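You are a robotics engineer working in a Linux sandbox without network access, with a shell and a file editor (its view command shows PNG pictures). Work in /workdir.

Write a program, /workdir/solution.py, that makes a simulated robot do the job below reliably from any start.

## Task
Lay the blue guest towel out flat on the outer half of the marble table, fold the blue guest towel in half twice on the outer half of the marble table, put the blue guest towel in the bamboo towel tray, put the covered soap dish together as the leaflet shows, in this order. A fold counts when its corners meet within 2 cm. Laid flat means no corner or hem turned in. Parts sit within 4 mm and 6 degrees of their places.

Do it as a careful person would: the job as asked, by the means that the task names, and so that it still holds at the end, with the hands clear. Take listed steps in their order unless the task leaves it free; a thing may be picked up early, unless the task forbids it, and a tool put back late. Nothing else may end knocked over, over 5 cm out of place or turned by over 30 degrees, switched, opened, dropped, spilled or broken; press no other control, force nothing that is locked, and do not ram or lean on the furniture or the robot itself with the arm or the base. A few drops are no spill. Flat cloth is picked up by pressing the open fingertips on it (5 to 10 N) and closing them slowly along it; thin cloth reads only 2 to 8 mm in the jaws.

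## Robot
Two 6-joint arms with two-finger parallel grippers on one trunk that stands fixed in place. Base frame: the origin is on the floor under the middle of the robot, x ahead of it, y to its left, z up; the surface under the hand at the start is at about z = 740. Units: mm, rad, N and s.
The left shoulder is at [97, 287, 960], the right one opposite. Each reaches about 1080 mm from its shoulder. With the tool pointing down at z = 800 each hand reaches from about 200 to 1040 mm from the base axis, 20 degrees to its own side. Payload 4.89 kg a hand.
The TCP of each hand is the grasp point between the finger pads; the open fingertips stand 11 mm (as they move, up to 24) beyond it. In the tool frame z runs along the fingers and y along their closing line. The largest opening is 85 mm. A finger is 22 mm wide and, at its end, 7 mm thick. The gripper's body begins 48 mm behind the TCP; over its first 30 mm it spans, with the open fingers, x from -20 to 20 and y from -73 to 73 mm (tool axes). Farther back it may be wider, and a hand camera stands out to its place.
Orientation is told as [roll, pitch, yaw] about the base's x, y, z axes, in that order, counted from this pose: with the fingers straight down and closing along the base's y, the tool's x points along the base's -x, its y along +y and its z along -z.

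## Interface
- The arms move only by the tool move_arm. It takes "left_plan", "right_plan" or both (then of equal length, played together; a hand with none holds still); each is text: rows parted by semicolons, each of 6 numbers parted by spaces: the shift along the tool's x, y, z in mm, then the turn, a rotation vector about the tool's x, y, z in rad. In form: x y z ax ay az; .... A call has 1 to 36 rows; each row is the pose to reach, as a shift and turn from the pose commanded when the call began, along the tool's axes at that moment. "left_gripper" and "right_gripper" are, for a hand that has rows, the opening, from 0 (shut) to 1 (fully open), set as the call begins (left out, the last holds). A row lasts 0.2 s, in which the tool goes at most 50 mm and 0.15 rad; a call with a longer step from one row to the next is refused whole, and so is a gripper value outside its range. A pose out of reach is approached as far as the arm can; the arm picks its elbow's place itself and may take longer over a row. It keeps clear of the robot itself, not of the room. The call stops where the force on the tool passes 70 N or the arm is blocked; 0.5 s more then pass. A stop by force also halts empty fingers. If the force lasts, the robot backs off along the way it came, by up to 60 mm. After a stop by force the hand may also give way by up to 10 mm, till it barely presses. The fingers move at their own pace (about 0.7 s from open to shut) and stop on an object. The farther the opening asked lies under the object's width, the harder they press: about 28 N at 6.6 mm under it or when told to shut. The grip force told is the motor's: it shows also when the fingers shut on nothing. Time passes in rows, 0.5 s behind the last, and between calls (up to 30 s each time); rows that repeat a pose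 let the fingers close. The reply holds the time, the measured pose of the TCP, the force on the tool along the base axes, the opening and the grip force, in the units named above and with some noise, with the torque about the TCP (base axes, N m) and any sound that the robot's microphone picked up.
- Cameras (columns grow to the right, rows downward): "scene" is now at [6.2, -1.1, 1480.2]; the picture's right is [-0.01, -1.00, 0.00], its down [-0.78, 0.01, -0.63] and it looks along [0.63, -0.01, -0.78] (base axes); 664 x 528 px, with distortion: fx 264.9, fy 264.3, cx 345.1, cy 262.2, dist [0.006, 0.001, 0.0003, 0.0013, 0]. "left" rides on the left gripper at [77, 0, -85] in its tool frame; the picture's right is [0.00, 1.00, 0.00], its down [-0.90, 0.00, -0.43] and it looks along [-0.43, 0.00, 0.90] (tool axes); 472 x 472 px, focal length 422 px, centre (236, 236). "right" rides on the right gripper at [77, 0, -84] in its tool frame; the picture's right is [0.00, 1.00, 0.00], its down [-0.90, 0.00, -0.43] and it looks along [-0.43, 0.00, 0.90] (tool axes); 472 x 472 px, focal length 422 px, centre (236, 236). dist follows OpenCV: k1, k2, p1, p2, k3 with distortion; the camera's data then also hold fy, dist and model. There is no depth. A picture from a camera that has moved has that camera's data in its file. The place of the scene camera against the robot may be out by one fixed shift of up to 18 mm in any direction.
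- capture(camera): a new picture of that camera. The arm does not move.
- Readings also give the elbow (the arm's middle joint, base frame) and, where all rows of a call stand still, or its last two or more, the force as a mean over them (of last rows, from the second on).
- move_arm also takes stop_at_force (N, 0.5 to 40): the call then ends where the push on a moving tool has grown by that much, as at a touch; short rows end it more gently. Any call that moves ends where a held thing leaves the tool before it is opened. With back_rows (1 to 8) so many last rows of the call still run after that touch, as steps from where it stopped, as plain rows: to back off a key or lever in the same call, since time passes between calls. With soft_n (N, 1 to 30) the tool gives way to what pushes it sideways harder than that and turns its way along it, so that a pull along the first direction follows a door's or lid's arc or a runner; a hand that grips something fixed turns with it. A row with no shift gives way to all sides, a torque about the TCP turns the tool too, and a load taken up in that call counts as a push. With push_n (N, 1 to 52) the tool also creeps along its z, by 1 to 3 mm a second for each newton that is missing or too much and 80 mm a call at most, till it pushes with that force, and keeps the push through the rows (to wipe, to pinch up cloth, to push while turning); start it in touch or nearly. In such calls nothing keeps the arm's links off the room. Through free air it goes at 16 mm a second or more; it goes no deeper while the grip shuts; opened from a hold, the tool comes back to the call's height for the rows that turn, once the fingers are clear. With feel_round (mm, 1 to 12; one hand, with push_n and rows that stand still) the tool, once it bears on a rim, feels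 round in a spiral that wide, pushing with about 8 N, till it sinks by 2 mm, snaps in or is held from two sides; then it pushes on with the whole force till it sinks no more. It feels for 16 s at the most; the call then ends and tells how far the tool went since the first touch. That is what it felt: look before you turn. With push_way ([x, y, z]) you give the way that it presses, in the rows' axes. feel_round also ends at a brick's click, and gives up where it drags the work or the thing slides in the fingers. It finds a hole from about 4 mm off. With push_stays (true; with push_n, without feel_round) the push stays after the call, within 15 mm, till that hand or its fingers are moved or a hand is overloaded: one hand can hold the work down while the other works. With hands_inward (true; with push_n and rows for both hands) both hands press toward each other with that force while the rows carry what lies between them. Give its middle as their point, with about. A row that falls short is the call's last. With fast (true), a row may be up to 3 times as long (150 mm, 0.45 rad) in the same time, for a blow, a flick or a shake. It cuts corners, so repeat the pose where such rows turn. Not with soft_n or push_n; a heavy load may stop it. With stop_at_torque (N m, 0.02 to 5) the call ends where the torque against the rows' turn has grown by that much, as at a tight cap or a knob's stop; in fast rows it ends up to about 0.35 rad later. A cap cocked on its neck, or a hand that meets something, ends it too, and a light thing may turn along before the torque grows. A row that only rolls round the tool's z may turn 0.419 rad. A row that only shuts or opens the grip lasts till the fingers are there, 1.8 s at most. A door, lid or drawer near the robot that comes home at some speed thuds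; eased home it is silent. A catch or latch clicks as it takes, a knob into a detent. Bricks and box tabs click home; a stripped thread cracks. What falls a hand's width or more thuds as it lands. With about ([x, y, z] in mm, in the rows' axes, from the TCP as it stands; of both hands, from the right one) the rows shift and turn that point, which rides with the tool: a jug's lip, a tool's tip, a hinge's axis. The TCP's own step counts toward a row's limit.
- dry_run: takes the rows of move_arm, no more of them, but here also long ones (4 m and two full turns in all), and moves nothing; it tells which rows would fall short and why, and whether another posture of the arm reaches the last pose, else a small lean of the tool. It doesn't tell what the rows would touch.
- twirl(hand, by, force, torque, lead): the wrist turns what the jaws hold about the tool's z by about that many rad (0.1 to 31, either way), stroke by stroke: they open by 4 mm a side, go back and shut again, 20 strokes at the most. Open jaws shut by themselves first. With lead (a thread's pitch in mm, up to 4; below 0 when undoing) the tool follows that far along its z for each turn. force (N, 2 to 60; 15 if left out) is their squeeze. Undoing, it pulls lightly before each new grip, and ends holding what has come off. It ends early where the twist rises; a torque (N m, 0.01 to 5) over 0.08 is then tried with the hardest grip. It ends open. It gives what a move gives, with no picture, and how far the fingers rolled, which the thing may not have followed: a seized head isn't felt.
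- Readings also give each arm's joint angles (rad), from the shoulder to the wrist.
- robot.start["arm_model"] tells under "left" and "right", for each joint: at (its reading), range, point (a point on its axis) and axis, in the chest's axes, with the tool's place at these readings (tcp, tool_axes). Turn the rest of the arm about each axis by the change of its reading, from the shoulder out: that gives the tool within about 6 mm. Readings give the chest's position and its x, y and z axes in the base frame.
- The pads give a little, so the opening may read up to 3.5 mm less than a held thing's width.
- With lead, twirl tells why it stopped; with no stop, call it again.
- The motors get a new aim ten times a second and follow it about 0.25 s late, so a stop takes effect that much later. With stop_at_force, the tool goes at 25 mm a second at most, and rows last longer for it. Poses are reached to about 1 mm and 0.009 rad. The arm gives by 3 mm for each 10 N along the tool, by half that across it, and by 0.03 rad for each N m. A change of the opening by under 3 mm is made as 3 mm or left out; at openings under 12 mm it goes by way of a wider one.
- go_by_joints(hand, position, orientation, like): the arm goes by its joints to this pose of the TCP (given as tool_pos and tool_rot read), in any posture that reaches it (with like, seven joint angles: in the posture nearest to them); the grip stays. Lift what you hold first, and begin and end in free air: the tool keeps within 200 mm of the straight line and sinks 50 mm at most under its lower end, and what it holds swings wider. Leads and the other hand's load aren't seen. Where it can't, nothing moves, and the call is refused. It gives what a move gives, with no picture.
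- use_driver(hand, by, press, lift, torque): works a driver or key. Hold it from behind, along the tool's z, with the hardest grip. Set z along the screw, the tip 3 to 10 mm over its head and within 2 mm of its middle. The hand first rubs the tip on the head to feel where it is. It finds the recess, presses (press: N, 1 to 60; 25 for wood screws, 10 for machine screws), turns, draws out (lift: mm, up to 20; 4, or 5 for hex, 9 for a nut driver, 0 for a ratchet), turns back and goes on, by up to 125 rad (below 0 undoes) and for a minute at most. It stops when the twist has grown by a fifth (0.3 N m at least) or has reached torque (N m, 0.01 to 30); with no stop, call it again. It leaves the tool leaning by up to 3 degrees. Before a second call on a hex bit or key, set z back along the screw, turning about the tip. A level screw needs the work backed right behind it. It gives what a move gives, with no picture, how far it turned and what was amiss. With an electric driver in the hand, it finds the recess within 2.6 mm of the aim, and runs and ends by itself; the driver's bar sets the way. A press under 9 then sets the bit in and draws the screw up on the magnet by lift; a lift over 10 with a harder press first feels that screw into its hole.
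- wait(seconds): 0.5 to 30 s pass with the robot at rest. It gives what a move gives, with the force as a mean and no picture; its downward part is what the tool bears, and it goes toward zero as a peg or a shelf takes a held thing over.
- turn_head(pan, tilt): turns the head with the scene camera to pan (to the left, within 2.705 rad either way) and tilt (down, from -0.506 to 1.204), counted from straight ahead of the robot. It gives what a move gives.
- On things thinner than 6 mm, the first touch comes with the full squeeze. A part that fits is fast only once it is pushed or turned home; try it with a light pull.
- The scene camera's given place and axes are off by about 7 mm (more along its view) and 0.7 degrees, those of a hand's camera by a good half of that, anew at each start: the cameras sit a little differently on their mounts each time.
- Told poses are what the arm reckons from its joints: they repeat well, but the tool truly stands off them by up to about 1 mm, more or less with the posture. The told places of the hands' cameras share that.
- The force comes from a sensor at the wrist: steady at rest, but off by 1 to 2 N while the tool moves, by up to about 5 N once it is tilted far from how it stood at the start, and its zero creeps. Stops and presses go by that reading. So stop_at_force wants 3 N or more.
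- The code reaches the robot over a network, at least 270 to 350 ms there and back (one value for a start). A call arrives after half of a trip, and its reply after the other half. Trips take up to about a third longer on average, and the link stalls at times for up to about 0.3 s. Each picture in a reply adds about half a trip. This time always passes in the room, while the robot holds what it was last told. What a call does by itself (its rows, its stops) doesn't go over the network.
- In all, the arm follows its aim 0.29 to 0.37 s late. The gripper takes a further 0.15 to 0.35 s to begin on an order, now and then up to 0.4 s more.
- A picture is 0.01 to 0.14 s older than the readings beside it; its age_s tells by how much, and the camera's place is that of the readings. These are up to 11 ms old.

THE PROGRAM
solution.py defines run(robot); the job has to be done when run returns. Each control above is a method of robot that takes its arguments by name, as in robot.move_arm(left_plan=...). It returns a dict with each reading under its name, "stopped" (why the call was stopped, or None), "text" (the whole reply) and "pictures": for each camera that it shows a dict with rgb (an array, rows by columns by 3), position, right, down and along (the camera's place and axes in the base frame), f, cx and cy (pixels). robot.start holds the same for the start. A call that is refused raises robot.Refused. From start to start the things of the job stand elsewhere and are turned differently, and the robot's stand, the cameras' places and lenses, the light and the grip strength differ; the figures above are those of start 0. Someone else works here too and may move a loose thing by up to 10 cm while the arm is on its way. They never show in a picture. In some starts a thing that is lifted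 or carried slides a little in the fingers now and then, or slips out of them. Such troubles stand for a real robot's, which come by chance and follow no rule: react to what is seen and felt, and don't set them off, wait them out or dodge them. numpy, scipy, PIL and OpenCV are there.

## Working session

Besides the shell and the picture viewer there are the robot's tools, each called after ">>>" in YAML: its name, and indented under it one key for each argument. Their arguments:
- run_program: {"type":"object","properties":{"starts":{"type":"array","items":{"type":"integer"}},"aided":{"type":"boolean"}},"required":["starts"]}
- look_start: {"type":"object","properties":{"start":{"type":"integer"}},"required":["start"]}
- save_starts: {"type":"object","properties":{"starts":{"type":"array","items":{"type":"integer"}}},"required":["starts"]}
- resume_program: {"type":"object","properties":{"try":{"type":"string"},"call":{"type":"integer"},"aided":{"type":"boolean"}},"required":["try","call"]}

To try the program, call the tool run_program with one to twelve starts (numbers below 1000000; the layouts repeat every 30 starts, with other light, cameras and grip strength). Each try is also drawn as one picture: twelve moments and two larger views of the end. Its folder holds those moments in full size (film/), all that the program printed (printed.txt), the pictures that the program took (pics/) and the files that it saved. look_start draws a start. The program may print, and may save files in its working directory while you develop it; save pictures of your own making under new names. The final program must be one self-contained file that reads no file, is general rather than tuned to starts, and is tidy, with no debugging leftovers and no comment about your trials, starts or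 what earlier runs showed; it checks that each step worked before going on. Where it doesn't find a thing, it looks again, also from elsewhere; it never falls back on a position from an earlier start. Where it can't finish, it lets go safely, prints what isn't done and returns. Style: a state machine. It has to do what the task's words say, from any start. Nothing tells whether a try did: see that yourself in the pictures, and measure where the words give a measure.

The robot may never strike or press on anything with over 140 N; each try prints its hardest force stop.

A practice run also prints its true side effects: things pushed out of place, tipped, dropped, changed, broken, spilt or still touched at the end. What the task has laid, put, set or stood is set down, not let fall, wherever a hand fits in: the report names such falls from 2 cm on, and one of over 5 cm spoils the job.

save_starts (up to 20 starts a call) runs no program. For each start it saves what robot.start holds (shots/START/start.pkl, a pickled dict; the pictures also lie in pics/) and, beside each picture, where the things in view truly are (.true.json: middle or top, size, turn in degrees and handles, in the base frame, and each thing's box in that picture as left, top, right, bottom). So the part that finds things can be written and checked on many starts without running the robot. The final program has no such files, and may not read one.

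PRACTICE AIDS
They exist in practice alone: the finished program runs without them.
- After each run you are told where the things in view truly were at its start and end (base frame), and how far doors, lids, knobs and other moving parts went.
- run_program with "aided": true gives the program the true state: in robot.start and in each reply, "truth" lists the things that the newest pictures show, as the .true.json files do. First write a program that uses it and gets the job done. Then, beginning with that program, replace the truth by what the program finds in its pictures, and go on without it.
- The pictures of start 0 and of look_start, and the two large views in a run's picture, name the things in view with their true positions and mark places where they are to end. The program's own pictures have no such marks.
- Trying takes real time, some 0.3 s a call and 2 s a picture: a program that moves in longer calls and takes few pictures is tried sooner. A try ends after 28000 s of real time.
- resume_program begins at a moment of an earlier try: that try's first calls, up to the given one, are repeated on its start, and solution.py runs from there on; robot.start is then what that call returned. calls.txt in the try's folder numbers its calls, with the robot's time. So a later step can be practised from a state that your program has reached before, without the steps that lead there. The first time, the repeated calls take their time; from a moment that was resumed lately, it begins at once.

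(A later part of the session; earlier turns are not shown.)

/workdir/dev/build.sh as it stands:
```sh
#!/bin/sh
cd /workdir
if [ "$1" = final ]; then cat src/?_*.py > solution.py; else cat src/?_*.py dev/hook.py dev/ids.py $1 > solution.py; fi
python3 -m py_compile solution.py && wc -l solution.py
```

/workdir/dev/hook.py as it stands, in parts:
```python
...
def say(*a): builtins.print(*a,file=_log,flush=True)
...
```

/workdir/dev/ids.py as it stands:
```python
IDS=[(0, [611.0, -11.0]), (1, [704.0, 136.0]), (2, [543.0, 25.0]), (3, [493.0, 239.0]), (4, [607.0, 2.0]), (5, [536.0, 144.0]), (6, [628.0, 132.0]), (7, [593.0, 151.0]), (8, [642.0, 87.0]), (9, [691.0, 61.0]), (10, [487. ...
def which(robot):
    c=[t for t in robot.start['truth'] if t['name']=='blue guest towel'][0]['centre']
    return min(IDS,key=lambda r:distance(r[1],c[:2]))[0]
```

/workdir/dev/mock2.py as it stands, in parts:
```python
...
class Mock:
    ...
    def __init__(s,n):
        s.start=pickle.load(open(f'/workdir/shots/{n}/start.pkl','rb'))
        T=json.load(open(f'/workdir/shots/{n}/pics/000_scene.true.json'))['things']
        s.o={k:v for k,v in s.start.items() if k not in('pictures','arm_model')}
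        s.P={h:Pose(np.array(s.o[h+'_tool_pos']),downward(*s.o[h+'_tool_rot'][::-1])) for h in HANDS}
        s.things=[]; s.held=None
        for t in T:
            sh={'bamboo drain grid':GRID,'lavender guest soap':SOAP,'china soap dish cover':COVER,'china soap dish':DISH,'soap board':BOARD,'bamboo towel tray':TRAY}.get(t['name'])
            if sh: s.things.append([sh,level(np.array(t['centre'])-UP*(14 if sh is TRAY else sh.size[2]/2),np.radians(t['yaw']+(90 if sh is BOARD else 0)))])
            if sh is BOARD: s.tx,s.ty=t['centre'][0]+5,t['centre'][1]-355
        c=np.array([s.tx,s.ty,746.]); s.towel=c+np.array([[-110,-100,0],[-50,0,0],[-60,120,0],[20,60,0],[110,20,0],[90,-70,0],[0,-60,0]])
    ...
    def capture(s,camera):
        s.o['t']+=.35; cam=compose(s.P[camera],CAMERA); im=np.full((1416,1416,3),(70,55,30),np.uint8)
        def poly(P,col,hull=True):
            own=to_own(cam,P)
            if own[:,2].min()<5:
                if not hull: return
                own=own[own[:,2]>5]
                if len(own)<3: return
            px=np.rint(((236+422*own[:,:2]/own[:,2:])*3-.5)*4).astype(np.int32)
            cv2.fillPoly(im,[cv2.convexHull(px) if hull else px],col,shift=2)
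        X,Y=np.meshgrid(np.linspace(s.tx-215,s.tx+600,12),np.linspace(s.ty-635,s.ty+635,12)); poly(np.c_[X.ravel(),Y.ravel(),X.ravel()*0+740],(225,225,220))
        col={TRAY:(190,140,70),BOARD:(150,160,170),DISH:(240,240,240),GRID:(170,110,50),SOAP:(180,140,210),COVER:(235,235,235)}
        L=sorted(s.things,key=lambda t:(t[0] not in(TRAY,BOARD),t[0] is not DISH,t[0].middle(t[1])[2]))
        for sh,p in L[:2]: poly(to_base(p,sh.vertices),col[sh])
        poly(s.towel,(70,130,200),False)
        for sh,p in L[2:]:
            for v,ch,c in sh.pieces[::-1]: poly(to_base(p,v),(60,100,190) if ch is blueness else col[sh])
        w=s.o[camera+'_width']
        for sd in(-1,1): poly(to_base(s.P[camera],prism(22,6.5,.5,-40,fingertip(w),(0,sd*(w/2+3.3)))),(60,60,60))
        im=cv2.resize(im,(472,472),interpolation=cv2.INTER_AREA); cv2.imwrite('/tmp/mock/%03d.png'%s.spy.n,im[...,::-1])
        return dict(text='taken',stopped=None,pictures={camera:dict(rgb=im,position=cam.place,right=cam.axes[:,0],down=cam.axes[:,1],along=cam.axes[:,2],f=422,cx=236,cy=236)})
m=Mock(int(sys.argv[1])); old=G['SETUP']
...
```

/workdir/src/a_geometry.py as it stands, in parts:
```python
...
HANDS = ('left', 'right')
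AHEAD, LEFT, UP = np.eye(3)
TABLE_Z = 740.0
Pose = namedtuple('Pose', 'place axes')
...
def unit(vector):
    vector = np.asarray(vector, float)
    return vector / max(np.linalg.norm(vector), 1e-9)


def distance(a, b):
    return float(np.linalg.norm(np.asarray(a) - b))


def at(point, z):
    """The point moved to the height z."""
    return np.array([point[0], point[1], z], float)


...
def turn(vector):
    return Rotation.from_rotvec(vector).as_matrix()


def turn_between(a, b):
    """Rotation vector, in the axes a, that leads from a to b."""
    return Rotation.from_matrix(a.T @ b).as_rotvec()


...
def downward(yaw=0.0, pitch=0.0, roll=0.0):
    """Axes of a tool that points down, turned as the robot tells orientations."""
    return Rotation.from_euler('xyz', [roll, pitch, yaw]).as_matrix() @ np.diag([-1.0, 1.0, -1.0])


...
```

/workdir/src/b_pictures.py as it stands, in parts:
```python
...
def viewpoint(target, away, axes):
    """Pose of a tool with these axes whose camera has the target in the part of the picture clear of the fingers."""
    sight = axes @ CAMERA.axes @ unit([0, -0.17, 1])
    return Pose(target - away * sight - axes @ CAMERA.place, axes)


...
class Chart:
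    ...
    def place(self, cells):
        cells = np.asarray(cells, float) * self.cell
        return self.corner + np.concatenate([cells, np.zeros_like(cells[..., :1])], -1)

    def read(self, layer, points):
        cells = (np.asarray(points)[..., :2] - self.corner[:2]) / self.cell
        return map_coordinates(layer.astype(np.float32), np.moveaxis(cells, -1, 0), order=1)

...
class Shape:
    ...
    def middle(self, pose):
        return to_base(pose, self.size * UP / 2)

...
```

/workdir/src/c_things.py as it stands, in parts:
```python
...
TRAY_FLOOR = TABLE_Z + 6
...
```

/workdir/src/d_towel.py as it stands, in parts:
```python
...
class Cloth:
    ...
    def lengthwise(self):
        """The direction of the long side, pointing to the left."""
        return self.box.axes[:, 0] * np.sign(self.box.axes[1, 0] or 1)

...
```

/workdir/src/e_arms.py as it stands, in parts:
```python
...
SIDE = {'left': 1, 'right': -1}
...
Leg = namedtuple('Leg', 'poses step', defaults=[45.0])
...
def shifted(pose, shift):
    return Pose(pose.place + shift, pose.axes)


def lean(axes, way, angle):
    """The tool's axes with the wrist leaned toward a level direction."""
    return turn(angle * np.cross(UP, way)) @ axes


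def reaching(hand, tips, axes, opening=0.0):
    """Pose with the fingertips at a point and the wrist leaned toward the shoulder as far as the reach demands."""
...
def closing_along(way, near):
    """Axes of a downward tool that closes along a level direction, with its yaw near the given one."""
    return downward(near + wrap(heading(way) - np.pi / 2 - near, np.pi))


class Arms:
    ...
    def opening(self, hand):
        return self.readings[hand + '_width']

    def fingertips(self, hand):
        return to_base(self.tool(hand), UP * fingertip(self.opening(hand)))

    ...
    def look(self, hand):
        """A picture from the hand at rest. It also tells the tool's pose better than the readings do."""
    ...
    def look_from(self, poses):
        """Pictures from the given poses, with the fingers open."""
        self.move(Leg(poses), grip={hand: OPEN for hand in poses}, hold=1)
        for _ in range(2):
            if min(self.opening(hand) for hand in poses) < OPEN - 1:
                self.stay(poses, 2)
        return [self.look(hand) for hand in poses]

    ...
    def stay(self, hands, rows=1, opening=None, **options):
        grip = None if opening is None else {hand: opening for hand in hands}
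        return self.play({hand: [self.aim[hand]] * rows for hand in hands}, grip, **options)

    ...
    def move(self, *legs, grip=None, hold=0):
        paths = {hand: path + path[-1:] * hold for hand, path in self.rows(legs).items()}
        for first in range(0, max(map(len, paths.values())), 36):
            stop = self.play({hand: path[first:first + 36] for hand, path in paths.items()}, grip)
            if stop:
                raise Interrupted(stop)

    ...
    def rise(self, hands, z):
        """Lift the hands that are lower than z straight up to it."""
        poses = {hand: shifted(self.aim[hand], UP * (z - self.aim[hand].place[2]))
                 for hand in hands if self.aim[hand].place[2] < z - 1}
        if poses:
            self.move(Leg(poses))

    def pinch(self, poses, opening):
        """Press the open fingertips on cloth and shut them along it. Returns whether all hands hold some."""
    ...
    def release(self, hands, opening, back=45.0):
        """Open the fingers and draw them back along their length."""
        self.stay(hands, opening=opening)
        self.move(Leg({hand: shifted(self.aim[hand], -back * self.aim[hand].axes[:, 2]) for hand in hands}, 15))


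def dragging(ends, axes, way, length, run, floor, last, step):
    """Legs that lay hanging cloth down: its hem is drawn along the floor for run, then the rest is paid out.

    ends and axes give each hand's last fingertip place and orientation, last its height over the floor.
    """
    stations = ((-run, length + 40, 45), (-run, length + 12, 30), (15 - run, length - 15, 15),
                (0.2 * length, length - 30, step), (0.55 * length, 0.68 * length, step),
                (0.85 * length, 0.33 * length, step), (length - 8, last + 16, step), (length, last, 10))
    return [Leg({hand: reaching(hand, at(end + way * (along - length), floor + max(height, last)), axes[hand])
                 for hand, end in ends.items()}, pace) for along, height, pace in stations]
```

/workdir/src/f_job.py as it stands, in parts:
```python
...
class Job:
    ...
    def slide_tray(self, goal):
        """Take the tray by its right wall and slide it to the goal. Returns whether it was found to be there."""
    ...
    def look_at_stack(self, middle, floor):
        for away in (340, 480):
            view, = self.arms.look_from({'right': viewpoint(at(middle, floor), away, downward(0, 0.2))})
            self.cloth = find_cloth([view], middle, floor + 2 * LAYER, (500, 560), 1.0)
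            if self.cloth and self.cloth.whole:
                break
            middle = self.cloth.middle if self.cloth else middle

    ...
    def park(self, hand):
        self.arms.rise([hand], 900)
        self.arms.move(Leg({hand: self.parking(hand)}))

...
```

View /workdir/dev/a.png

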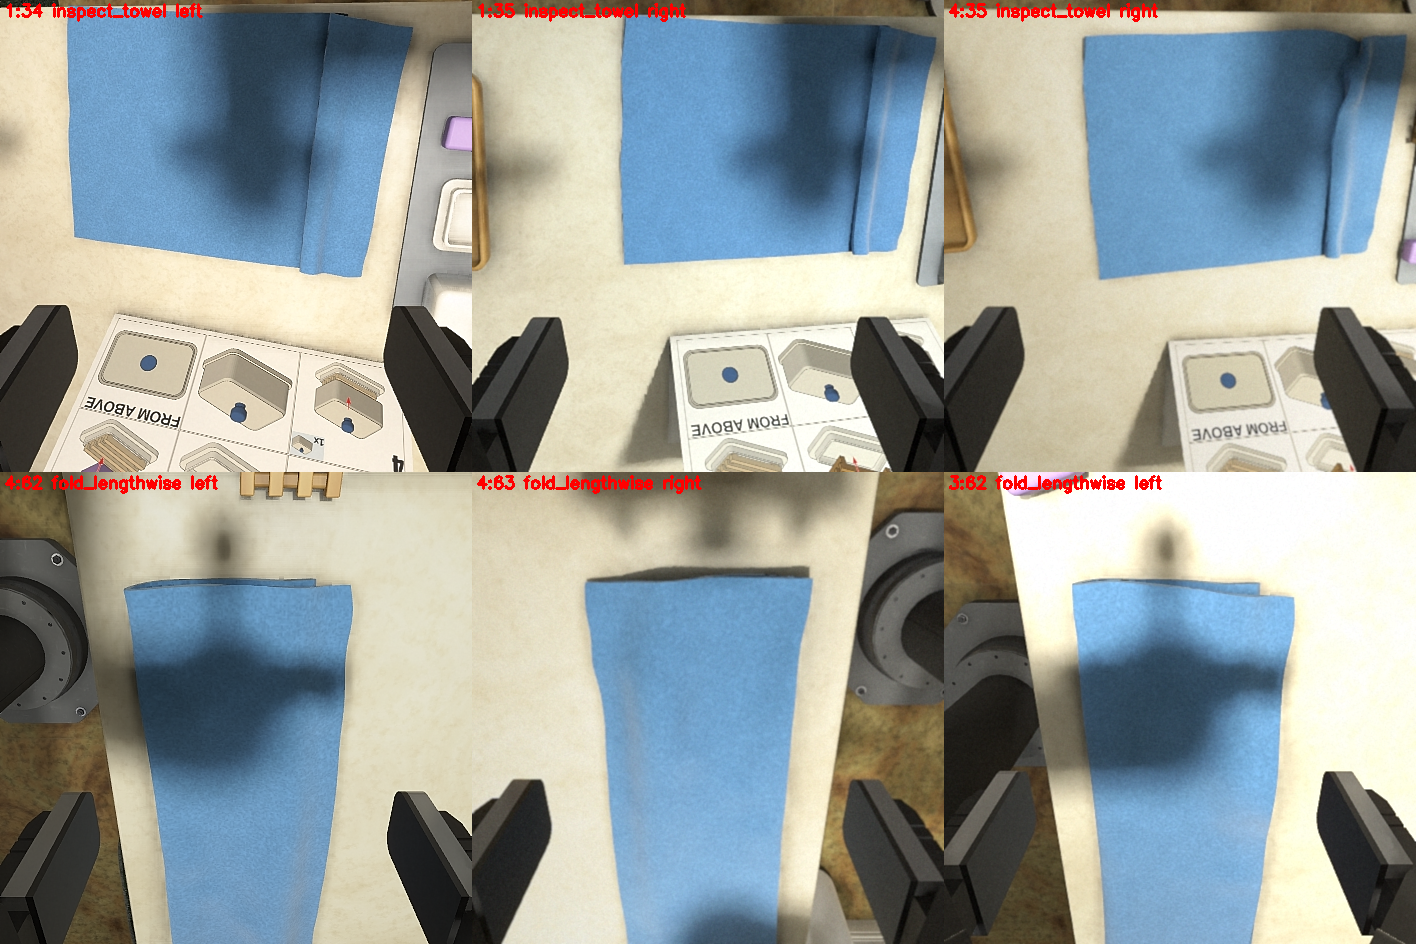

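```bash
cd /workdir; python3 - <<'EOF'
import re
p='src/e_arms.py'; s=open(p).read()
old=s[s.index("    stations = ((-run"):s.index("    return [Leg({hand: reaching(hand, at(end")]
new='''    stations = ((-run, length + 40, 45), (-run, length + 12, 30), (15 - run, length - 15, 15),
                (0.12 * length, length - 30, step), (0.44 * length, 0.68 * length, step),
                (0.72 * length, 0.33 * length, step), (length - 30, last + 16, step), (length, last, 12))
'''
s=s.replace(old,new); open(p,'w').write(s)
EOF
cat > dev/x2.py <<'EOF'
# experiments: corner to corner folds, placed by truth
VAR={0:('A','diag',0,'mid','fold'),12:('A','edge',0,'side','fold'),4:('A','edge',.5,'mid','hem'),1:('A','diag',.5,'diag','two'),
     3:('B','diag',0,'diag','two'),13:('B','edge',0,'edge','fold'),2:('B','diag',.4,'diag','fold'),7:('B','edge',.5,'edge','two'),
     18:('A','ridge',.5,'side','two'),24:('A','edge',.9,'side','hem'),16:('B','diag',0,'edge','hem'),27:('A','diag',0,'diag','fold')}
def SETUP(job,robot):
    job.id=which(robot); job.var=VAR[job.id]; say('start',job.id,job.var)
def truth(job,hands=('left',)):
    for h in hands: job.arms.look(h)
    return np.array(TRUTH['C'],float)
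def fold(job,G,last,tilt,tag,apex=.7):
    """G: hand -> (corner ids, target ids, fn C->(point, inward)) ; style gives opening, inset at pinch, inset at the end"""
    arms=job.arms; hs=list(G); C=np.array(TRUTH['C'],float); poses={}
    for h,g in G.items():
        p,v=g['src'](C); poses[h]=reaching(h,at(p+g['inset']*v,g['z']),closing_along(v,g['yaw0']),g['w'])
    arms.move(Leg({h:shifted(poses[h],120*UP) for h in hs}),grip={h:G[h]['w'] for h in hs})
    ok=arms.pinch(poses,G[hs[0]]['w']); say(tag,'pinched',ok,[arms.opening(h) for h in hs])
    if not ok: return False
    C=truth(job,hs); S={h:arms.fingertips(h) for h in hs}; A0={h:arms.aim[h].axes for h in hs}
    def ends(C):
        E={}
        for h,g in G.items():
            p,v=g['dst'](C); E[h]=(at(p+g['end']*v,last),closing_along(v,g['yaw1']))
        return E
    def station(E,f,hh):
        out={}
        for h in hs:
            e,A=E[h]; d=at(e-S[h],0); R=distance(d,0)/2
            ax=A0[h]@turn(min(f*1.1,1)*turn_between(A0[h],lean(A,unit(d),tilt)))
            out[h]=reaching(h,S[h]+(e-S[h])*f+UP*hh*R*apex,ax)
        return out
    E=ends(C)
    arms.move(*[Leg(station(E,f,hh),24) for f,hh in((.04,.25),(.14,.6),(.32,.92),(.5,1),(.68,.82),(.8,.6))])
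    C=truth(job,hs); E=ends(C)
    arms.move(*[Leg(station(E,f,hh),st) for f,hh,st in((.9,.33,18),(.97,.12,12),(1,0,8))])
    C=truth(job,hs); say(tag,'aim',[E[h][0] for h in hs])
    arms.stay(hs,opening=40); truth(job,hs)
    arms.move(Leg({h:shifted(arms.aim[h],-45*arms.aim[h].axes[:,2]) for h in hs},15))
    arms.look_from({h:viewpoint(E[h][0],260,closing_along(G[h]['dst'](C)[1],G[h]['yaw1'])) for h in hs})
    return True
def flat(v): return unit(at(v,0))
def spread(C): return max(distance(a[:2],b[:2]) for a in C for b in C)
def experiment(job):
    arms=job.arms; order,style,tilt,second,carry=job.var; C=np.array(TRUTH['C'],float)
    m=C.mean(0); k=lambda a,b:int(np.argmax((C-m)@(a,b,0)))
    FL,FR,NL,NR=k(1,1),k(1,-1),k(-1,1),k(-1,-1)
    def spec(style,src,dst,y0,y1,layers=1,side=16):
        # src,dst: fn C->(corner, way into the cloth along the fold direction, way into the cloth along the edge)
        def conv(f):
            def g(C):
                p,a,b=f(C)
                return (p,unit(a+b)) if style=='diag' else (p+side*b,a)
            return g
        w,inset,end={'diag':(52,16,36),'edge':(44,14,30),'ridge':(40,28,42)}[style] if layers==1 else {'diag':(66,24,46),'edge':(60,20,40)}[style]
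        if style!='diag': y0=y1=(y0+y1)/2
        return dict(src=conv(src),dst=conv(dst),w=w,inset=inset,end=end,yaw0=y0,yaw1=y1,z=743+5*layers)
    q=np.pi/4
    if order=='A':
        X=flat(C[FL]+C[FR]-C[NL]-C[NR]); Y=flat(C[FL]+C[NL]-C[FR]-C[NR])
        G={'left':spec(style,lambda C:(C[FL],-X,-Y),lambda C:(C[NL],X,-Y),-q,-3*q),'right':spec(style,lambda C:(C[FR],-X,Y),lambda C:(C[NR],X,Y),q,3*q)}
        if not fold(job,G,757+6*tilt,tilt,'F1'): return
        C=np.array(TRUTH['C'],float); say('RESULT F1',C[FL]-C[NL],C[FR]-C[NR])
        Y=flat(C[FL]+C[NL]-C[FR]-C[NR]); X=np.cross(Y,UP)
        job.park('left')
        G={'right':spec('diag' if second=='diag' else 'edge',lambda C:((C[FR]+C[NR])/2,Y,X),lambda C:((C[FL]+C[NL])/2,-Y,X),-q,q,2,72 if second=='mid' else 28)}
        if not fold(job,G,771+6*tilt,tilt,'F2',.6): return
        C=np.array(TRUTH['C'],float); say('RESULT F2',(C-C[NL])[[FL,FR,NR]].tolist(),'spread %.0f'%spread(C))
        mid=C.mean(0)+70*X-110*Y; seq=[NL,FL,FR,NR]; crease=-1
    else:
        X=flat(C[FL]+C[FR]-C[NL]-C[NR]); Y=flat(C[FL]+C[NL]-C[FR]-C[NR])
        G={'left':spec(style,lambda C:(C[FL],-Y,-X),lambda C:(C[FR],Y,-X),-q,q),'right':spec(style,lambda C:(C[NL],-Y,X),lambda C:(C[NR],Y,X),q,-q)}
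        if not fold(job,G,757+6*tilt,tilt,'F1',.6): return
        C=np.array(TRUTH['C'],float); say('RESULT F1',C[FL]-C[FR],C[NL]-C[NR])
        X=flat(C[FL]+C[FR]-C[NL]-C[NR]); Y=np.cross(UP,X)
        far=lambda C:(C[FL]+C[FR])/2; near=lambda C:(C[NL]+C[NR])/2
        arms.move(Leg({'left':Pose(at(far(C)+205*Y,930),downward(-q))}))
        G={'left':spec(second,lambda C:(far(C)+212*Y,-X,-Y),lambda C:(near(C)+212*Y,X,-Y),-q,-3*q,2,20),'right':spec(second,lambda C:(far(C),-X,Y),lambda C:(near(C),X,Y),q,3*q,2,20)}
        if not fold(job,G,771+6*tilt,tilt,'F2'): return
        C=np.array(TRUTH['C'],float); say('RESULT F2',(C-C[NR])[[NL,FL,FR]].tolist(),'spread %.0f'%spread(C))
        mid=C.mean(0)+70*X+110*Y; seq=[NR,NL,FL,FR]; crease=1
    job.park('left'); job.look_at_stack(mid,TABLE_Z); cl=job.cloth; say('stack',cl.length,cl.width)
    along=cl.lengthwise(); R,Lf=cl.end(-along),cl.end(along)
    if carry=='two':
        job.slide_tray(shifted(job.tray,LEFT*(R.middle[1]-175-job.tray.place[1]))); arms.rise(HANDS,900)
        poses={h:reaching(h,e.middle-SIDE[h]*20*along+16*UP,lean(closing_along(along,0),SIDE[h]*along,.15),70) for h,e in(('left',Lf),('right',R))}
        arms.move(Leg({h:shifted(poses[h],120*UP) for h in HANDS}),grip={h:70 for h in HANDS})
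        say('C pinched',arms.pinch(poses,70),[arms.opening(h) for h in HANDS]); truth(job,HANDS)
        c=(arms.fingertips('left')+arms.fingertips('right'))/2; d=at(job.tray.place-c,0); A=dict(arms.aim)
        arms.move(Leg({h:shifted(A[h],75*UP) for h in HANDS},18)); truth(job,HANDS)
        arms.move(Leg({h:shifted(A[h],d+75*UP) for h in HANDS},25),Leg({h:shifted(A[h],d+14*UP) for h in HANDS},15)); truth(job,HANDS)
        arms.release(HANDS,55); job.park('left')
    else:
        s=crease if carry=='fold' else -crease; e=Lf if s>0 else R
        ax=lean(closing_along(along,0),s*along,.1 if carry=='fold' else .25)
        grasp=reaching('right',e.middle-s*17*along+14*UP,ax,70)
        say('C pinched',arms.pinch({'right':grasp},70),arms.opening('right')); truth(job,['right'])
        hang=distance(R.middle,Lf.middle)-31; way=s*job.tray.axes[:,0]; held=arms.aim['right']; ax=closing_along(way,0)
        legs=dragging({'right':job.tray.place+(hang-112)*way},{'right':ax},way,hang,60,TRAY_FLOOR,22,22)
        arms.move(Leg({'right':shifted(held,-20*s*along+60*UP)},25),Leg({'right':Pose(held.place-70*s*along+(hang+40)*UP,ax)},35),legs[0],hold=3); truth(job,['right'])
        arms.move(*legs[1:]); truth(job,['right']); arms.release(['right'],45)
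    job.look_at_stack(job.tray.place,TRAY_FLOOR)
    C=np.array(TRUTH['C'],float); say('RESULT C',(C-C[seq[0]])[seq[1:]].tolist(),'spread %.0f'%spread(C))
def ROUTE(job,name,out):
    if out==job.fold_lengthwise:
        job.arms.robot.state='exp'; experiment(job); return None
    if name=='inspect_towel' and job.tries['lay the towel out flat']>3: return None
    return out
EOF
python3 - <<'EOF'
p='/workdir/dev/mock2.py'; s=open(p).read()
s=s.replace("return dict(text='taken',stopped=None,pictures=","return dict(text='taken',stopped=None,truth=[dict(name='blue guest towel',own_corners=s.towel[:4],lies_open=1)],pictures=")
s=s.replace("        s.things=[]; s.held=None","        s.things=[]; s.held=None; s.start['truth']=T")
open(p,'w').write(s)
EOF
dev/build.sh dev/x2.py; for n in 0 12 4 1 3 13 2 7 18 24 16 27; do python3 dev/mock2.py $n | tail -5; done
```

```text
1541 solution.py
    grasp=reaching('right',e.middle-s*17*along+14*UP,ax,70)
                           ^^^^^^^^
AttributeError: 'NoneType' object has no attribute 'middle'

sim time 118.54999999999988
    grasp=reaching('right',e.middle-s*17*along+14*UP,ax,70)
                           ^^^^^^^^
AttributeError: 'NoneType' object has no attribute 'middle'

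sim time 115.7499999999999
    grasp=reaching('right',e.middle-s*17*along+14*UP,ax,70)
                           ^^^^^^^^
AttributeError: 'NoneType' object has no attribute 'middle'

sim time 117.74999999999991
    job.slide_tray(shifted(job.tray,LEFT*(R.middle[1]-175-job.tray.place[1]))); arms.rise(HANDS,900)
                                          ^^^^^^^^
AttributeError: 'NoneType' object has no attribute 'middle'

sim time 119.94999999999989
    job.slide_tray(shifted(job.tray,LEFT*(R.middle[1]-175-job.tray.place[1]))); arms.rise(HANDS,900)
                                          ^^^^^^^^
AttributeError: 'NoneType' object has no attribute 'middle'

sim time 124.69999999999987
    grasp=reaching('right',e.middle-s*17*along+14*UP,ax,70)
                           ^^^^^^^^
AttributeError: 'NoneType' object has no attribute 'middle'

sim time 120.69999999999987
    grasp=reaching('right',e.middle-s*17*along+14*UP,ax,70)
                           ^^^^^^^^
AttributeError: 'NoneType' object has no attribute 'middle'

sim time 124.69999999999987
    job.slide_tray(shifted(job.tray,LEFT*(R.middle[1]-175-job.tray.place[1]))); arms.rise(HANDS,900)
                                          ^^^^^^^^
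AttributeError: 'NoneType' object has no attribute 'middle'

sim time 120.89999999999988
    job.slide_tray(shifted(job.tray,LEFT*(R.middle[1]-175-job.tray.place[1]))); arms.rise(HANDS,900)
                                          ^^^^^^^^
AttributeError: 'NoneType' object has no attribute 'middle'

sim time 116.14999999999992
    grasp=reaching('right',e.middle-s*17*along+14*UP,ax,70)
                           ^^^^^^^^
AttributeError: 'NoneType' object has no attribute 'middle'

sim time 118.5499999999999
    grasp=reaching('right',e.middle-s*17*along+14*UP,ax,70)
                           ^^^^^^^^
AttributeError: 'NoneType' object has no attribute 'middle'

sim time 122.29999999999988
    grasp=reaching('right',e.middle-s*17*along+14*UP,ax,70)
                           ^^^^^^^^
AttributeError: 'NoneType' object has no attribute 'middle'

sim time 120.14999999999989
```

```bash
cd /workdir; sed -i 's/R.middle\[1\]-175/R.middle[1]-195/' dev/x2.py; dev/build.sh dev/x2.py
```

```text
1541 solution.py
```

>>> run_program:
  starts: [0,12,4,1,3,13,2,7,18,24,16,27]
  aided: true

```text
start 0: the program ran to its end; ended at 88 s after 41 calls; force stops 0; side effects: gs tray was pushed out of place; picture: runs/012_start0/film.png
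truly, at the start (base frame, mm): blue guest towel middle [611.0, -11.0, 762.0], its own corners [[713.0, -77.0, 743.0], [600.0, -56.0, 743.0], [502.0, -104.0, 759.0], [613.0, 149.0, 748.0]], 29% lying open; outer half of the marble table top [613.0, 0.0, 740.0], turned 90.0 degrees; tray top [527.0, -401.0, 746.0], turned -90.0 degrees; bamboo drain grid middle [512.0, 440.0, 755.0], turned -120.0 degrees; lavender guest soap middle [429.0, 292.0, 757.0], turned -98.0 degrees; lavender guest soap middle [515.0, 263.0, 759.0], turned 147.0 degrees; china soap dish cover middle [744.0, 455.0, 786.0], turned -105.0 degrees; china soap dish middle [620.0, 355.0, 758.0], turned -90.0 degrees; soap board middle [608.0, 355.0, 744.0], turned -90.0 degrees; bamboo towel tray middle [527.0, -401.0, 754.0], turned -90.0 degrees
truly, at the end (base frame, mm): blue guest towel middle [575.0, -18.0, 743.0], its own corners [[709.0, -237.0, 743.0], [426.0, -236.0, 747.0], [437.0, 207.0, 743.0], [721.0, 196.0, 743.0]], 99% lying open; outer half of the marble table top [613.0, 0.0, 740.0], turned 90.0 degrees; tray top [527.0, -482.0, 746.0], turned -90.0 degrees; bamboo drain grid middle [512.0, 440.0, 755.0], turned -120.0 degrees; lavender guest soap middle [429.0, 292.0, 757.0], turned -98.0 degrees; lavender guest soap middle [515.0, 263.0, 759.0], turned 147.0 degrees; china soap dish cover middle [744.0, 455.0, 786.0], turned -105.0 degrees; china soap dish middle [620.0, 355.0, 758.0], turned -90.0 degrees; soap board middle [608.0, 355.0, 744.0], turned -90.0 degrees; soap dish leaflet middle [910.0, 115.0, 873.0], turned -94.0 degrees; bamboo towel tray middle [527.0, -482.0, 754.0], turned -90.0 degrees
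Not done: fold the towel in half
Not done: fold the towel in half again
Not done: put the towel in the tray
Not done: put the soap dish together

start 12: the program ran to its end; ended at 147 s after 86 calls; force stops 0; side effects: gs tray was pushed out of place; picture: runs/012_start12/film.png
truly, at the start (base frame, mm): blue guest towel middle [613.0, 166.0, 759.0], its own corners [[716.0, 85.0, 743.0], [602.0, 119.0, 742.0], [474.0, 94.0, 763.0], [625.0, 328.0, 746.0]], 33% lying open; outer half of the marble table top [613.0, 100.0, 740.0], turned 90.0 degrees; tray top [537.0, -306.0, 746.0], turned -91.0 degrees; bamboo drain grid middle [488.0, 559.0, 758.0], turned -15.0 degrees; lavender guest soap middle [471.0, 371.0, 759.0], turned 85.0 degrees; lavender guest soap middle [443.0, 462.0, 759.0], turned -7.0 degrees; china soap dish cover middle [766.0, 551.0, 785.0], turned 36.0 degrees; china soap dish middle [620.0, 455.0, 758.0], turned -90.0 degrees; soap board middle [608.0, 455.0, 744.0], turned -90.0 degrees; soap dish leaflet middle [909.0, 142.0, 873.0], turned -86.0 degrees; bamboo towel tray middle [537.0, -306.0, 754.0], turned -91.0 degrees
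truly, at the end (base frame, mm): blue guest towel middle [537.0, -375.0, 759.0], its own corners [[472.0, -272.0, 760.0], [452.0, -291.0, 760.0], [462.0, -252.0, 751.0], [481.0, -276.0, 755.0]], 28% lying open; outer half of the marble table top [613.0, 100.0, 740.0], turned 90.0 degrees; tray top [537.0, -373.0, 746.0], turned -91.0 degrees; bamboo drain grid middle [488.0, 559.0, 758.0], turned -15.0 degrees; lavender guest soap middle [471.0, 371.0, 759.0], turned 85.0 degrees; lavender guest soap middle [443.0, 462.0, 759.0], turned -7.0 degrees; china soap dish cover middle [766.0, 551.0, 785.0], turned 36.0 degrees; bamboo towel tray middle [537.0, -373.0, 754.0], turned -91.0 degrees; china soap dish middle [620.0, 455.0, 758.0], turned -90.0 degrees; soap board middle [608.0, 455.0, 744.0], turned -90.0 degrees
Not done: fold the towel in half
Not done: fold the towel in half again
Not done: put the towel in the tray
Not done: put the soap dish together

start 4: the program ran to its end; ended at 127 s after 77 calls; force stops 0; side effects: gs tray was pushed out of place; gs towel is still touched; picture: runs/012_start4/film.png
truly, at the start (base frame, mm): blue guest towel middle [607.0, 2.0, 762.0], its own corners [[706.0, -71.0, 743.0], [595.0, -28.0, 743.0], [503.0, -64.0, 778.0], [642.0, 167.0, 746.0]], 29% lying open; outer half of the marble table top [613.0, 50.0, 740.0], turned 90.0 degrees; tray top [547.0, -306.0, 746.0], turned -89.0 degrees; bamboo drain grid middle [533.0, 346.0, 755.0], turned -91.0 degrees; lavender guest soap middle [427.0, 380.0, 757.0], turned 127.0 degrees; lavender guest soap middle [718.0, 331.0, 759.0], turned 85.0 degrees; china soap dish cover middle [759.0, 468.0, 787.0], turned 151.0 degrees; china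 soap dish middle [620.0, 405.0, 758.0], turned -90.0 degrees; soap board middle [608.0, 405.0, 744.0], turned -90.0 degrees; bamboo towel tray middle [547.0, -306.0, 754.0], turned -89.0 degrees
truly, at the end (base frame, mm): blue guest towel middle [515.0, 131.0, 755.0], its own corners [[447.0, 232.0, 785.0], [441.0, 173.0, 783.0], [443.0, 243.0, 743.0], [455.0, 240.0, 750.0]], 26% lying open; outer half of the marble table top [613.0, 50.0, 740.0], turned 90.0 degrees; tray top [547.0, -428.0, 746.0], turned -89.0 degrees; bamboo drain grid middle [533.0, 346.0, 755.0], turned -91.0 degrees; lavender guest soap middle [427.0, 380.0, 757.0], turned 127.0 degrees; soap board middle [608.0, 405.0, 744.0], turned -90.0 degrees; china soap dish middle [620.0, 405.0, 758.0], turned -90.0 degrees; soap dish leaflet middle [939.0, 150.0, 873.0], turned -95.0 degrees
Interrupted: the right hand fell short
Interrupted: the right hand fell short
Interrupted: the right hand fell short
Interrupted: the right hand fell short
Interrupted: the right hand fell short
Interrupted: the right hand fell short
Interrupted: the right hand fell short
Interrupted: the right hand fell short
Interrupted: the right hand fell short
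Interrupted: the right hand fell short
Interrupted: the right hand fell short
Giving up: could not move freely
Could not tidy up: the right hand fell short
Not done: fold the towel in half
Not done: fold the towel in half again
Not done: put the towel in the tray
Not done: put the soap dish together

start 1: the program ran to its end; ended at 203 s after 107 calls; force stops 0; side effects: gs tray was pushed out of place; picture: runs/012_start1/film.png
truly, at the start (base frame, mm): blue guest towel middle [704.0, 136.0, 760.0], its own corners [[785.0, 35.0, 744.0], [682.0, 96.0, 743.0], [574.0, 87.0, 779.0], [751.0, 292.0, 747.0]], 32% lying open; outer half of the marble table top [663.0, 150.0, 740.0], turned 90.0 degrees; tray top [595.0, -162.0, 746.0], turned -98.0 degrees; bamboo drain grid middle [553.0, 595.0, 755.0], turned 134.0 degrees; lavender guest soap middle [493.0, 479.0, 759.0], turned -157.0 degrees; lavender guest soap middle [578.0, 455.0, 759.0], turned -93.0 degrees; china soap dish cover middle [783.0, 505.0, 787.0], turned -90.0 degrees; bamboo towel tray middle [595.0, -162.0, 754.0], turned -98.0 degrees; soap board middle [658.0, 505.0, 744.0], turned -90.0 degrees; china soap dish middle [670.0, 505.0, 758.0], turned -90.0 degrees
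truly, at the end (base frame, mm): blue guest towel middle [561.0, 180.0, 753.0], its own corners [[513.0, 275.0, 754.0], [498.0, 252.0, 762.0], [519.0, 316.0, 743.0], [521.0, 308.0, 763.0]], 30% lying open; outer half of the marble table top [663.0, 150.0, 740.0], turned 90.0 degrees; tray top [595.0, -324.0, 746.0], turned -98.0 degrees; bamboo drain grid middle [553.0, 595.0, 755.0], turned 134.0 degrees; lavender guest soap middle [493.0, 479.0, 759.0], turned -157.0 degrees; lavender guest soap middle [578.0, 455.0, 759.0], turned -93.0 degrees; china soap dish cover middle [783.0, 505.0, 787.0], turned -90.0 degrees
Interrupted: stopped in row 5 (right hand): the held thing left the tool; the commanded pose is now the measured one
Interrupted: the right hand fell short
Interrupted: the right hand fell short
Interrupted: the right hand fell short
Interrupted: the right hand fell short
Interrupted: the right hand fell short
Interrupted: the right hand fell short
Interrupted: the right hand fell short
Not done: lay the towel out flat
Not done: fold the towel in half
Not done: fold the towel in half again
Not done: put the towel in the tray
Not done: put the soap dish together

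start 3: the program ran to its end; ended at 191 s after 111 calls; force stops 0; side effects: none; picture: runs/012_start3/film.png
truly, at the start (base frame, mm): blue guest towel middle [493.0, 239.0, 760.0], its own corners [[583.0, 142.0, 743.0], [472.0, 199.0, 743.0], [368.0, 186.0, 777.0], [546.0, 397.0, 749.0]], 31% lying open; outer half of the marble table top [513.0, 200.0, 740.0], turned 90.0 degrees; tray top [444.0, -179.0, 746.0], turned -89.0 degrees; lavender guest soap middle [329.0, 451.0, 756.0], turned -164.0 degrees; lavender guest soap middle [371.0, 533.0, 759.0], turned -166.0 degrees; china soap dish cover middle [633.0, 555.0, 787.0], turned -90.0 degrees; china soap dish middle [520.0, 555.0, 758.0], turned -90.0 degrees; soap board middle [508.0, 555.0, 744.0], turned -90.0 degrees; soap dish leaflet middle [792.0, 217.0, 873.0], turned -107.0 degrees; bamboo towel tray middle [444.0, -179.0, 754.0], turned -89.0 degrees
truly, at the end (base frame, mm): blue guest towel middle [429.0, -142.0, 764.0], its own corners [[595.0, -190.0, 782.0], [359.0, -202.0, 749.0], [340.0, -226.0, 776.0], [332.0, -210.0, 788.0]], 33% lying open; outer half of the marble table top [513.0, 200.0, 740.0], turned 90.0 degrees; tray top [459.0, -177.0, 746.0], turned -89.0 degrees; bamboo drain grid middle [343.0, 658.0, 755.0], turned -70.0 degrees; lavender guest soap middle [329.0, 451.0, 756.0], turned -164.0 degrees; lavender guest soap middle [371.0, 533.0, 759.0], turned -166.0 degrees; china soap dish cover middle [633.0, 555.0, 787.0], turned -90.0 degrees; china soap dish middle [520.0, 555.0, 758.0], turned -90.0 degrees; soap board middle [508.0, 555.0, 744.0], turned -90.0 degrees; bamboo towel tray middle [459.0, -177.0, 754.0], turned -89.0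 degrees
Not done: fold the towel in half
Not done: fold the towel in half again
Not done: put the towel in the tray
Not done: put the soap dish together

start 13: the program ran to its end; ended at 204 s after 113 calls; force stops 0; side effects: gs tray was pushed out of place; picture: runs/012_start13/film.png
truly, at the start (base frame, mm): blue guest towel middle [639.0, 171.0, 762.0], its own corners [[734.0, 95.0, 743.0], [627.0, 134.0, 742.0], [529.0, 93.0, 776.0], [661.0, 330.0, 747.0]], 29% lying open; outer half of the marble table top [613.0, 150.0, 740.0], turned 90.0 degrees; tray top [547.0, -187.0, 746.0], turned -87.0 degrees; bamboo drain grid middle [466.0, 589.0, 755.0], turned -53.0 degrees; lavender guest soap middle [449.0, 420.0, 759.0], turned -101.0 degrees; lavender guest soap middle [530.0, 482.0, 759.0], turned -63.0 degrees; china soap dish cover middle [733.0, 505.0, 787.0], turned -90.0 degrees; china soap dish middle [620.0, 505.0, 758.0], turned -90.0 degrees; soap board middle [608.0, 505.0, 744.0], turned -90.0 degrees; bamboo towel tray middle [547.0, -187.0, 754.0], turned -87.0 degrees
truly, at the end (base frame, mm): blue guest towel middle [563.0, -352.0, 767.0], its own corners [[630.0, -401.0, 809.0], [649.0, -345.0, 749.0], [617.0, -334.0, 749.0], [436.0, -407.0, 784.0]], 28% lying open; outer half of the marble table top [613.0, 150.0, 740.0], turned 90.0 degrees; tray top [547.0, -328.0, 746.0], turned -87.0 degrees; bamboo drain grid middle [466.0, 589.0, 755.0], turned -53.0 degrees; lavender guest soap middle [449.0, 420.0, 759.0], turned -101.0 degrees; lavender guest soap middle [530.0, 482.0, 759.0], turned -63.0 degrees; china soap dish cover middle [733.0, 505.0, 787.0], turned -90.0 degrees; china soap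 dish middle [620.0, 505.0, 758.0], turned -90.0 degrees; soap board middle [608.0, 505.0, 744.0], turned -90.0 degrees; bamboo towel tray middle [547.0, -328.0, 754.0], turned -87.0 degrees
Not done: fold the towel in half
Not done: fold the towel in half again
Not done: put the towel in the tray
Not done: put the soap dish together

start 2: the program ran to its end; ended at 143 s after 74 calls; force stops 0; side effects: gs tray was pushed out of place; picture: runs/012_start2/film.png
truly, at the start (base frame, mm): blue guest towel middle [543.0, 25.0, 761.0], its own corners [[640.0, -52.0, 743.0], [534.0, -12.0, 743.0], [422.0, -39.0, 785.0], [557.0, 190.0, 747.0]], 32% lying open; outer half of the marble table top [613.0, 50.0, 740.0], turned 90.0 degrees; tray top [544.0, -250.0, 746.0], turned -91.0 degrees; bamboo drain grid middle [474.0, 445.0, 759.0], turned -94.0 degrees; lavender guest soap middle [430.0, 302.0, 756.0], turned 62.0 degrees; lavender guest soap middle [507.0, 301.0, 757.0], turned -103.0 degrees; china soap dish cover middle [733.0, 405.0, 787.0], turned -90.0 degrees; china soap dish middle [620.0, 405.0, 758.0], turned -90.0 degrees; soap board middle [608.0, 405.0, 744.0], turned -90.0 degrees; bamboo towel tray middle [544.0, -250.0, 754.0], turned -91.0 degrees
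truly, at the end (base frame, mm): blue guest towel middle [572.0, -116.0, 746.0], its own corners [[707.0, -236.0, 743.0], [417.0, -238.0, 743.0], [458.0, -219.0, 749.0], [735.0, -177.0, 754.0]], 56% lying open; outer half of the marble table top [613.0, 50.0, 740.0], turned 90.0 degrees; tray top [543.0, -442.0, 746.0], turned -91.0 degrees; bamboo drain grid middle [474.0, 445.0, 759.0], turned -94.0 degrees; lavender guest soap middle [430.0, 302.0, 756.0], turned 62.0 degrees; lavender guest soap middle [507.0, 301.0, 757.0], turned -103.0 degrees; china soap dish cover middle [733.0, 405.0, 787.0], turned -90.0 degrees
Interrupted: the left hand fell short
Interrupted: the left hand fell short
Interrupted: the left hand fell short
Interrupted: the left hand fell short
Interrupted: the left hand fell short
Not done: lay the towel out flat
Not done: fold the towel in half
Not done: fold the towel in half again
Not done: put the towel in the tray
Not done: put the soap dish together

start 7: the program ran to its end; ended at 177 s after 106 calls; force stops 0; side effects: gs tray was pushed out of place; picture: runs/012_start7/film.png
truly, at the start (base frame, mm): blue guest towel middle [593.0, 151.0, 761.0], its own corners [[701.0, 86.0, 743.0], [588.0, 108.0, 743.0], [473.0, 56.0, 747.0], [582.0, 313.0, 747.0]], 32% lying open; outer half of the marble table top [563.0, 150.0, 740.0], turned 90.0 degrees; tray top [481.0, -205.0, 746.0], turned -90.0 degrees; bamboo drain grid middle [459.0, 597.0, 755.0], turned 127.0 degrees; lavender guest soap middle [408.0, 439.0, 759.0], turned -19.0 degrees; lavender guest soap middle [478.0, 455.0, 759.0], turned -93.0 degrees; china soap dish cover middle [683.0, 505.0, 787.0], turned -90.0 degrees; china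 soap dish middle [570.0, 505.0, 758.0], turned -90.0 degrees; soap board middle [558.0, 505.0, 744.0], turned -90.0 degrees; bamboo towel tray middle [481.0, -205.0, 754.0], turned -90.0 degrees; soap dish leaflet middle [868.0, 221.0, 873.0], turned -84.0 degrees
truly, at the end (base frame, mm): blue guest towel middle [484.0, -257.0, 762.0], its own corners [[422.0, -370.0, 763.0], [491.0, -244.0, 749.0], [426.0, -365.0, 749.0], [396.0, -361.0, 753.0]], 27% lying open; outer half of the marble table top [563.0, 150.0, 740.0], turned 90.0 degrees; tray top [481.0, -265.0, 746.0], turned -90.0 degrees; bamboo drain grid middle [459.0, 597.0, 755.0], turned 127.0 degrees; lavender guest soap middle [408.0, 439.0, 759.0], turned -19.0 degrees; lavender guest soap middle [478.0, 455.0, 759.0], turned -93.0 degrees; china soap dish cover middle [683.0, 505.0, 787.0], turned -90.0 degrees; bamboo towel tray middle [481.0, -265.0, 754.0], turned -90.0 degrees; china soap dish middle [570.0, 505.0, 758.0], turned -90.0 degrees; soap board middle [558.0, 505.0, 744.0], turned -90.0 degrees
Not done: fold the towel in half
Not done: fold the towel in half again
Not done: put the towel in the tray
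Not done: put the soap dish together

start 18: the program ran to its end; ended at 118 s after 70 calls; force stops 0; side effects: gs tray was pushed out of place; picture: runs/012_start18/film.png
truly, at the start (base frame, mm): blue guest towel middle [575.0, 110.0, 761.0], its own corners [[660.0, 19.0, 743.0], [555.0, 76.0, 743.0], [445.0, 69.0, 786.0], [617.0, 269.0, 748.0]], 32% lying open; outer half of the marble table top [563.0, 50.0, 740.0], turned 90.0 degrees; tray top [493.0, -341.0, 746.0], turned -90.0 degrees; bamboo drain grid middle [469.0, 475.0, 755.0], turned -110.0 degrees; lavender guest soap middle [397.0, 326.0, 759.0], turned 21.0 degrees; lavender guest soap middle [478.0, 355.0, 759.0], turned -93.0 degrees; china soap dish cover middle [683.0, 405.0, 787.0], turned -90.0 degrees; china soap dish middle [570.0, 405.0, 758.0], turned -90.0 degrees; soap board middle [558.0, 405.0, 744.0], turned -90.0 degrees; bamboo towel tray middle [493.0, -341.0, 754.0], turned -90.0 degrees
truly, at the end (base frame, mm): blue guest towel middle [451.0, 56.0, 747.0], its own corners [[441.0, -164.0, 767.0], [378.0, -160.0, 745.0], [386.0, 281.0, 743.0], [451.0, 272.0, 765.0]], 51% lying open; outer half of the marble table top [563.0, 50.0, 740.0], turned 90.0 degrees; lavender guest soap middle [397.0, 326.0, 759.0], turned 21.0 degrees; lavender guest soap middle [478.0, 355.0, 759.0], turned -93.0 degrees; china soap dish cover middle [683.0, 405.0, 787.0], turned -90.0 degrees; soap board middle [558.0, 405.0, 744.0], turned -90.0 degrees; china soap dish middle [570.0, 405.0, 758.0], turned -90.0 degrees; bamboo towel tray middle [494.0, -418.0, 754.0], turned -89.0 degrees
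Interrupted: the left hand fell short
Interrupted: the left hand fell short
Interrupted: the left hand fell short
Interrupted: the left hand fell short
Interrupted: the left hand fell short
Interrupted: the left hand fell short
Interrupted: the left hand fell short
Interrupted: the left hand fell short
Interrupted: the left hand fell short
Interrupted: the left hand fell short
Interrupted: the left hand fell short
Giving up: could not move freely
Could not tidy up: the left hand fell short
Not done: fold the towel in half
Not done: fold the towel in half again
Not done: put the towel in the tray
Not done: put the soap dish together

start 24: the program ran to its end; ended at 188 s after 92 calls; force stops 0; side effects: gs tray was pushed out of place; gs towel is still touched; picture: runs/012_start24/film.png
truly, at the start (base frame, mm): blue guest towel middle [494.0, 95.0, 762.0], its own corners [[600.0, 31.0, 743.0], [488.0, 53.0, 743.0], [404.0, 0.0, 776.0], [489.0, 255.0, 747.0]], 29% lying open; outer half of the marble table top [513.0, 100.0, 740.0], turned 90.0 degrees; tray top [442.0, -218.0, 746.0], turned -89.0 degrees; bamboo drain grid middle [410.0, 485.0, 759.0], turned 176.0 degrees; lavender guest soap middle [350.0, 396.0, 759.0], turned -119.0 degrees; lavender guest soap middle [437.0, 395.0, 759.0], turned 74.0 degrees; china soap dish cover middle [665.0, 528.0, 786.0], turned -162.0 degrees; china soap dish middle [520.0, 455.0, 758.0], turned -90.0 degrees; soap board middle [508.0, 455.0, 744.0], turned -90.0 degrees; bamboo towel tray middle [442.0, -218.0, 754.0], turned -89.0 degrees
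truly, at the end (base frame, mm): blue guest towel middle [430.0, 96.0, 746.0], its own corners [[379.0, -112.0, 749.0], [345.0, -130.0, 748.0], [334.0, 313.0, 746.0], [435.0, 312.0, 784.0]], 60% lying open; outer half of the marble table top [513.0, 100.0, 740.0], turned 90.0 degrees; tray top [442.0, -362.0, 746.0], turned -89.0 degrees; china soap dish cover middle [665.0, 528.0, 786.0], turned -162.0 degrees; soap board middle [508.0, 455.0, 744.0], turned -90.0 degrees; china soap dish middle [520.0, 455.0, 758.0], turned -90.0 degrees; bamboo towel tray middle [442.0, -362.0, 754.0], turned -89.0 degrees; soap dish leaflet middle [814.0, 216.0, 873.0], turned -89.0 degrees
Interrupted: the left hand fell short
Interrupted: the left hand fell short
Interrupted: the left hand fell short
Interrupted: the left hand fell short
Interrupted: the left hand fell short
Interrupted: the left hand fell short
Interrupted: the left hand fell short
Interrupted: the left hand fell short
Interrupted: the left hand fell short
Interrupted: the left hand fell short
Interrupted: the left hand fell short
Giving up: could not move freely
Could not tidy up: the left hand fell short
Not done: fold the towel in half
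Not done: fold the towel in half again
Not done: put the towel in the tray
Not done: put the soap dish together

start 16: the program ran to its end; ended at 92 s after 42 calls; force stops 0; side effects: gs tray was pushed out of place; picture: runs/012_start16/film.png
truly, at the start (base frame, mm): blue guest towel middle [625.0, 141.0, 762.0], its own corners [[729.0, 74.0, 743.0], [616.0, 104.0, 742.0], [534.0, 60.0, 775.0], [640.0, 304.0, 747.0]], 29% lying open; outer half of the marble table top [613.0, 100.0, 740.0], turned 90.0 degrees; tray top [533.0, -215.0, 746.0], turned -89.0 degrees; bamboo drain grid middle [507.0, 540.0, 759.0], turned -150.0 degrees; lavender guest soap middle [449.0, 349.0, 757.0], turned 89.0 degrees; lavender guest soap middle [508.0, 442.0, 759.0], turned -7.0 degrees; china soap dish cover middle [733.0, 455.0, 787.0], turned -90.0 degrees; bamboo towel tray middle [533.0, -215.0, 754.0], turned -89.0 degrees; china soap dish middle [620.0, 455.0, 758.0], turned -90.0 degrees; soap board middle [608.0, 455.0, 744.0], turned -90.0 degrees
truly, at the end (base frame, mm): blue guest towel middle [571.0, 87.0, 743.0], its own corners [[716.0, -138.0, 743.0], [421.0, -129.0, 746.0], [435.0, 306.0, 743.0], [720.0, 300.0, 743.0]], 100% lying open; outer half of the marble table top [613.0, 100.0, 740.0], turned 90.0 degrees; bamboo drain grid middle [507.0, 540.0, 759.0], turned -150.0 degrees; lavender guest soap middle [449.0, 349.0, 757.0], turned 89.0 degrees; lavender guest soap middle [508.0, 442.0, 759.0], turned -7.0 degrees; china soap dish cover middle [733.0, 455.0, 787.0], turned -90.0 degrees; china soap dish middle [620.0, 455.0, 758.0], turned -90.0 degrees; soap board middle [608.0, 455.0, 744.0], turned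 -90.0 degrees; soap dish leaflet middle [903.0, 174.0, 873.0], turned -86.0 degrees
Not done: fold the towel in half
Not done: fold the towel in half again
Not done: put the towel in the tray
Not done: put the soap dish together

start 27: the program ran to its end; ended at 159 s after 85 calls; force stops 0; side effects: gs tray was pushed out of place; picture: runs/012_start27/film.png
truly, at the start (base frame, mm): blue guest towel middle [580.0, 203.0, 760.0], its own corners [[689.0, 134.0, 743.0], [571.0, 159.0, 743.0], [449.0, 123.0, 760.0], [593.0, 360.0, 746.0]], 32% lying open; outer half of the marble table top [563.0, 150.0, 740.0], turned 90.0 degrees; tray top [513.0, -123.0, 746.0], turned -89.0 degrees; bamboo drain grid middle [445.0, 553.0, 759.0], turned -2.0 degrees; lavender guest soap middle [412.0, 455.0, 759.0], turned -86.0 degrees; lavender guest soap middle [478.0, 455.0, 759.0], turned -93.0 degrees; china soap dish cover middle [683.0, 505.0, 787.0], turned -90.0 degrees; bamboo towel tray middle [513.0, -123.0, 754.0], turned -89.0 degrees; china soap dish middle [570.0, 505.0, 758.0], turned -90.0 degrees; soap board middle [558.0, 505.0, 744.0], turned -90.0 degrees; soap dish leaflet middle [846.0, 204.0, 873.0], turned -88.0 degrees
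truly, at the end (base frame, mm): blue guest towel middle [517.0, -321.0, 759.0], its own corners [[465.0, -208.0, 762.0], [462.0, -231.0, 777.0], [443.0, -212.0, 749.0], [453.0, -214.0, 762.0]], 27% lying open; outer half of the marble table top [563.0, 150.0, 740.0], turned 90.0 degrees; tray top [513.0, -312.0, 746.0], turned -89.0 degrees; bamboo drain grid middle [445.0, 553.0, 759.0], turned -2.0 degrees; lavender guest soap middle [412.0, 455.0, 759.0], turned -86.0 degrees; lavender guest soap middle [478.0, 455.0, 759.0], turned -93.0 degrees; china soap dish cover middle [683.0, 505.0, 787.0], turned -90.0 degrees; bamboo towel tray middle [513.0, -312.0, 754.0], turned -89.0 degrees; china soap dish middle [570.0, 505.0, 758.0], turned -90.0 degrees; soap board middle [558.0, 505.0, 744.0], turned -90.0 degrees
Not done: fold the towel in half
Not done: fold the towel in half again
Not done: put the towel in the tray
Not done: put the soap dish together
```

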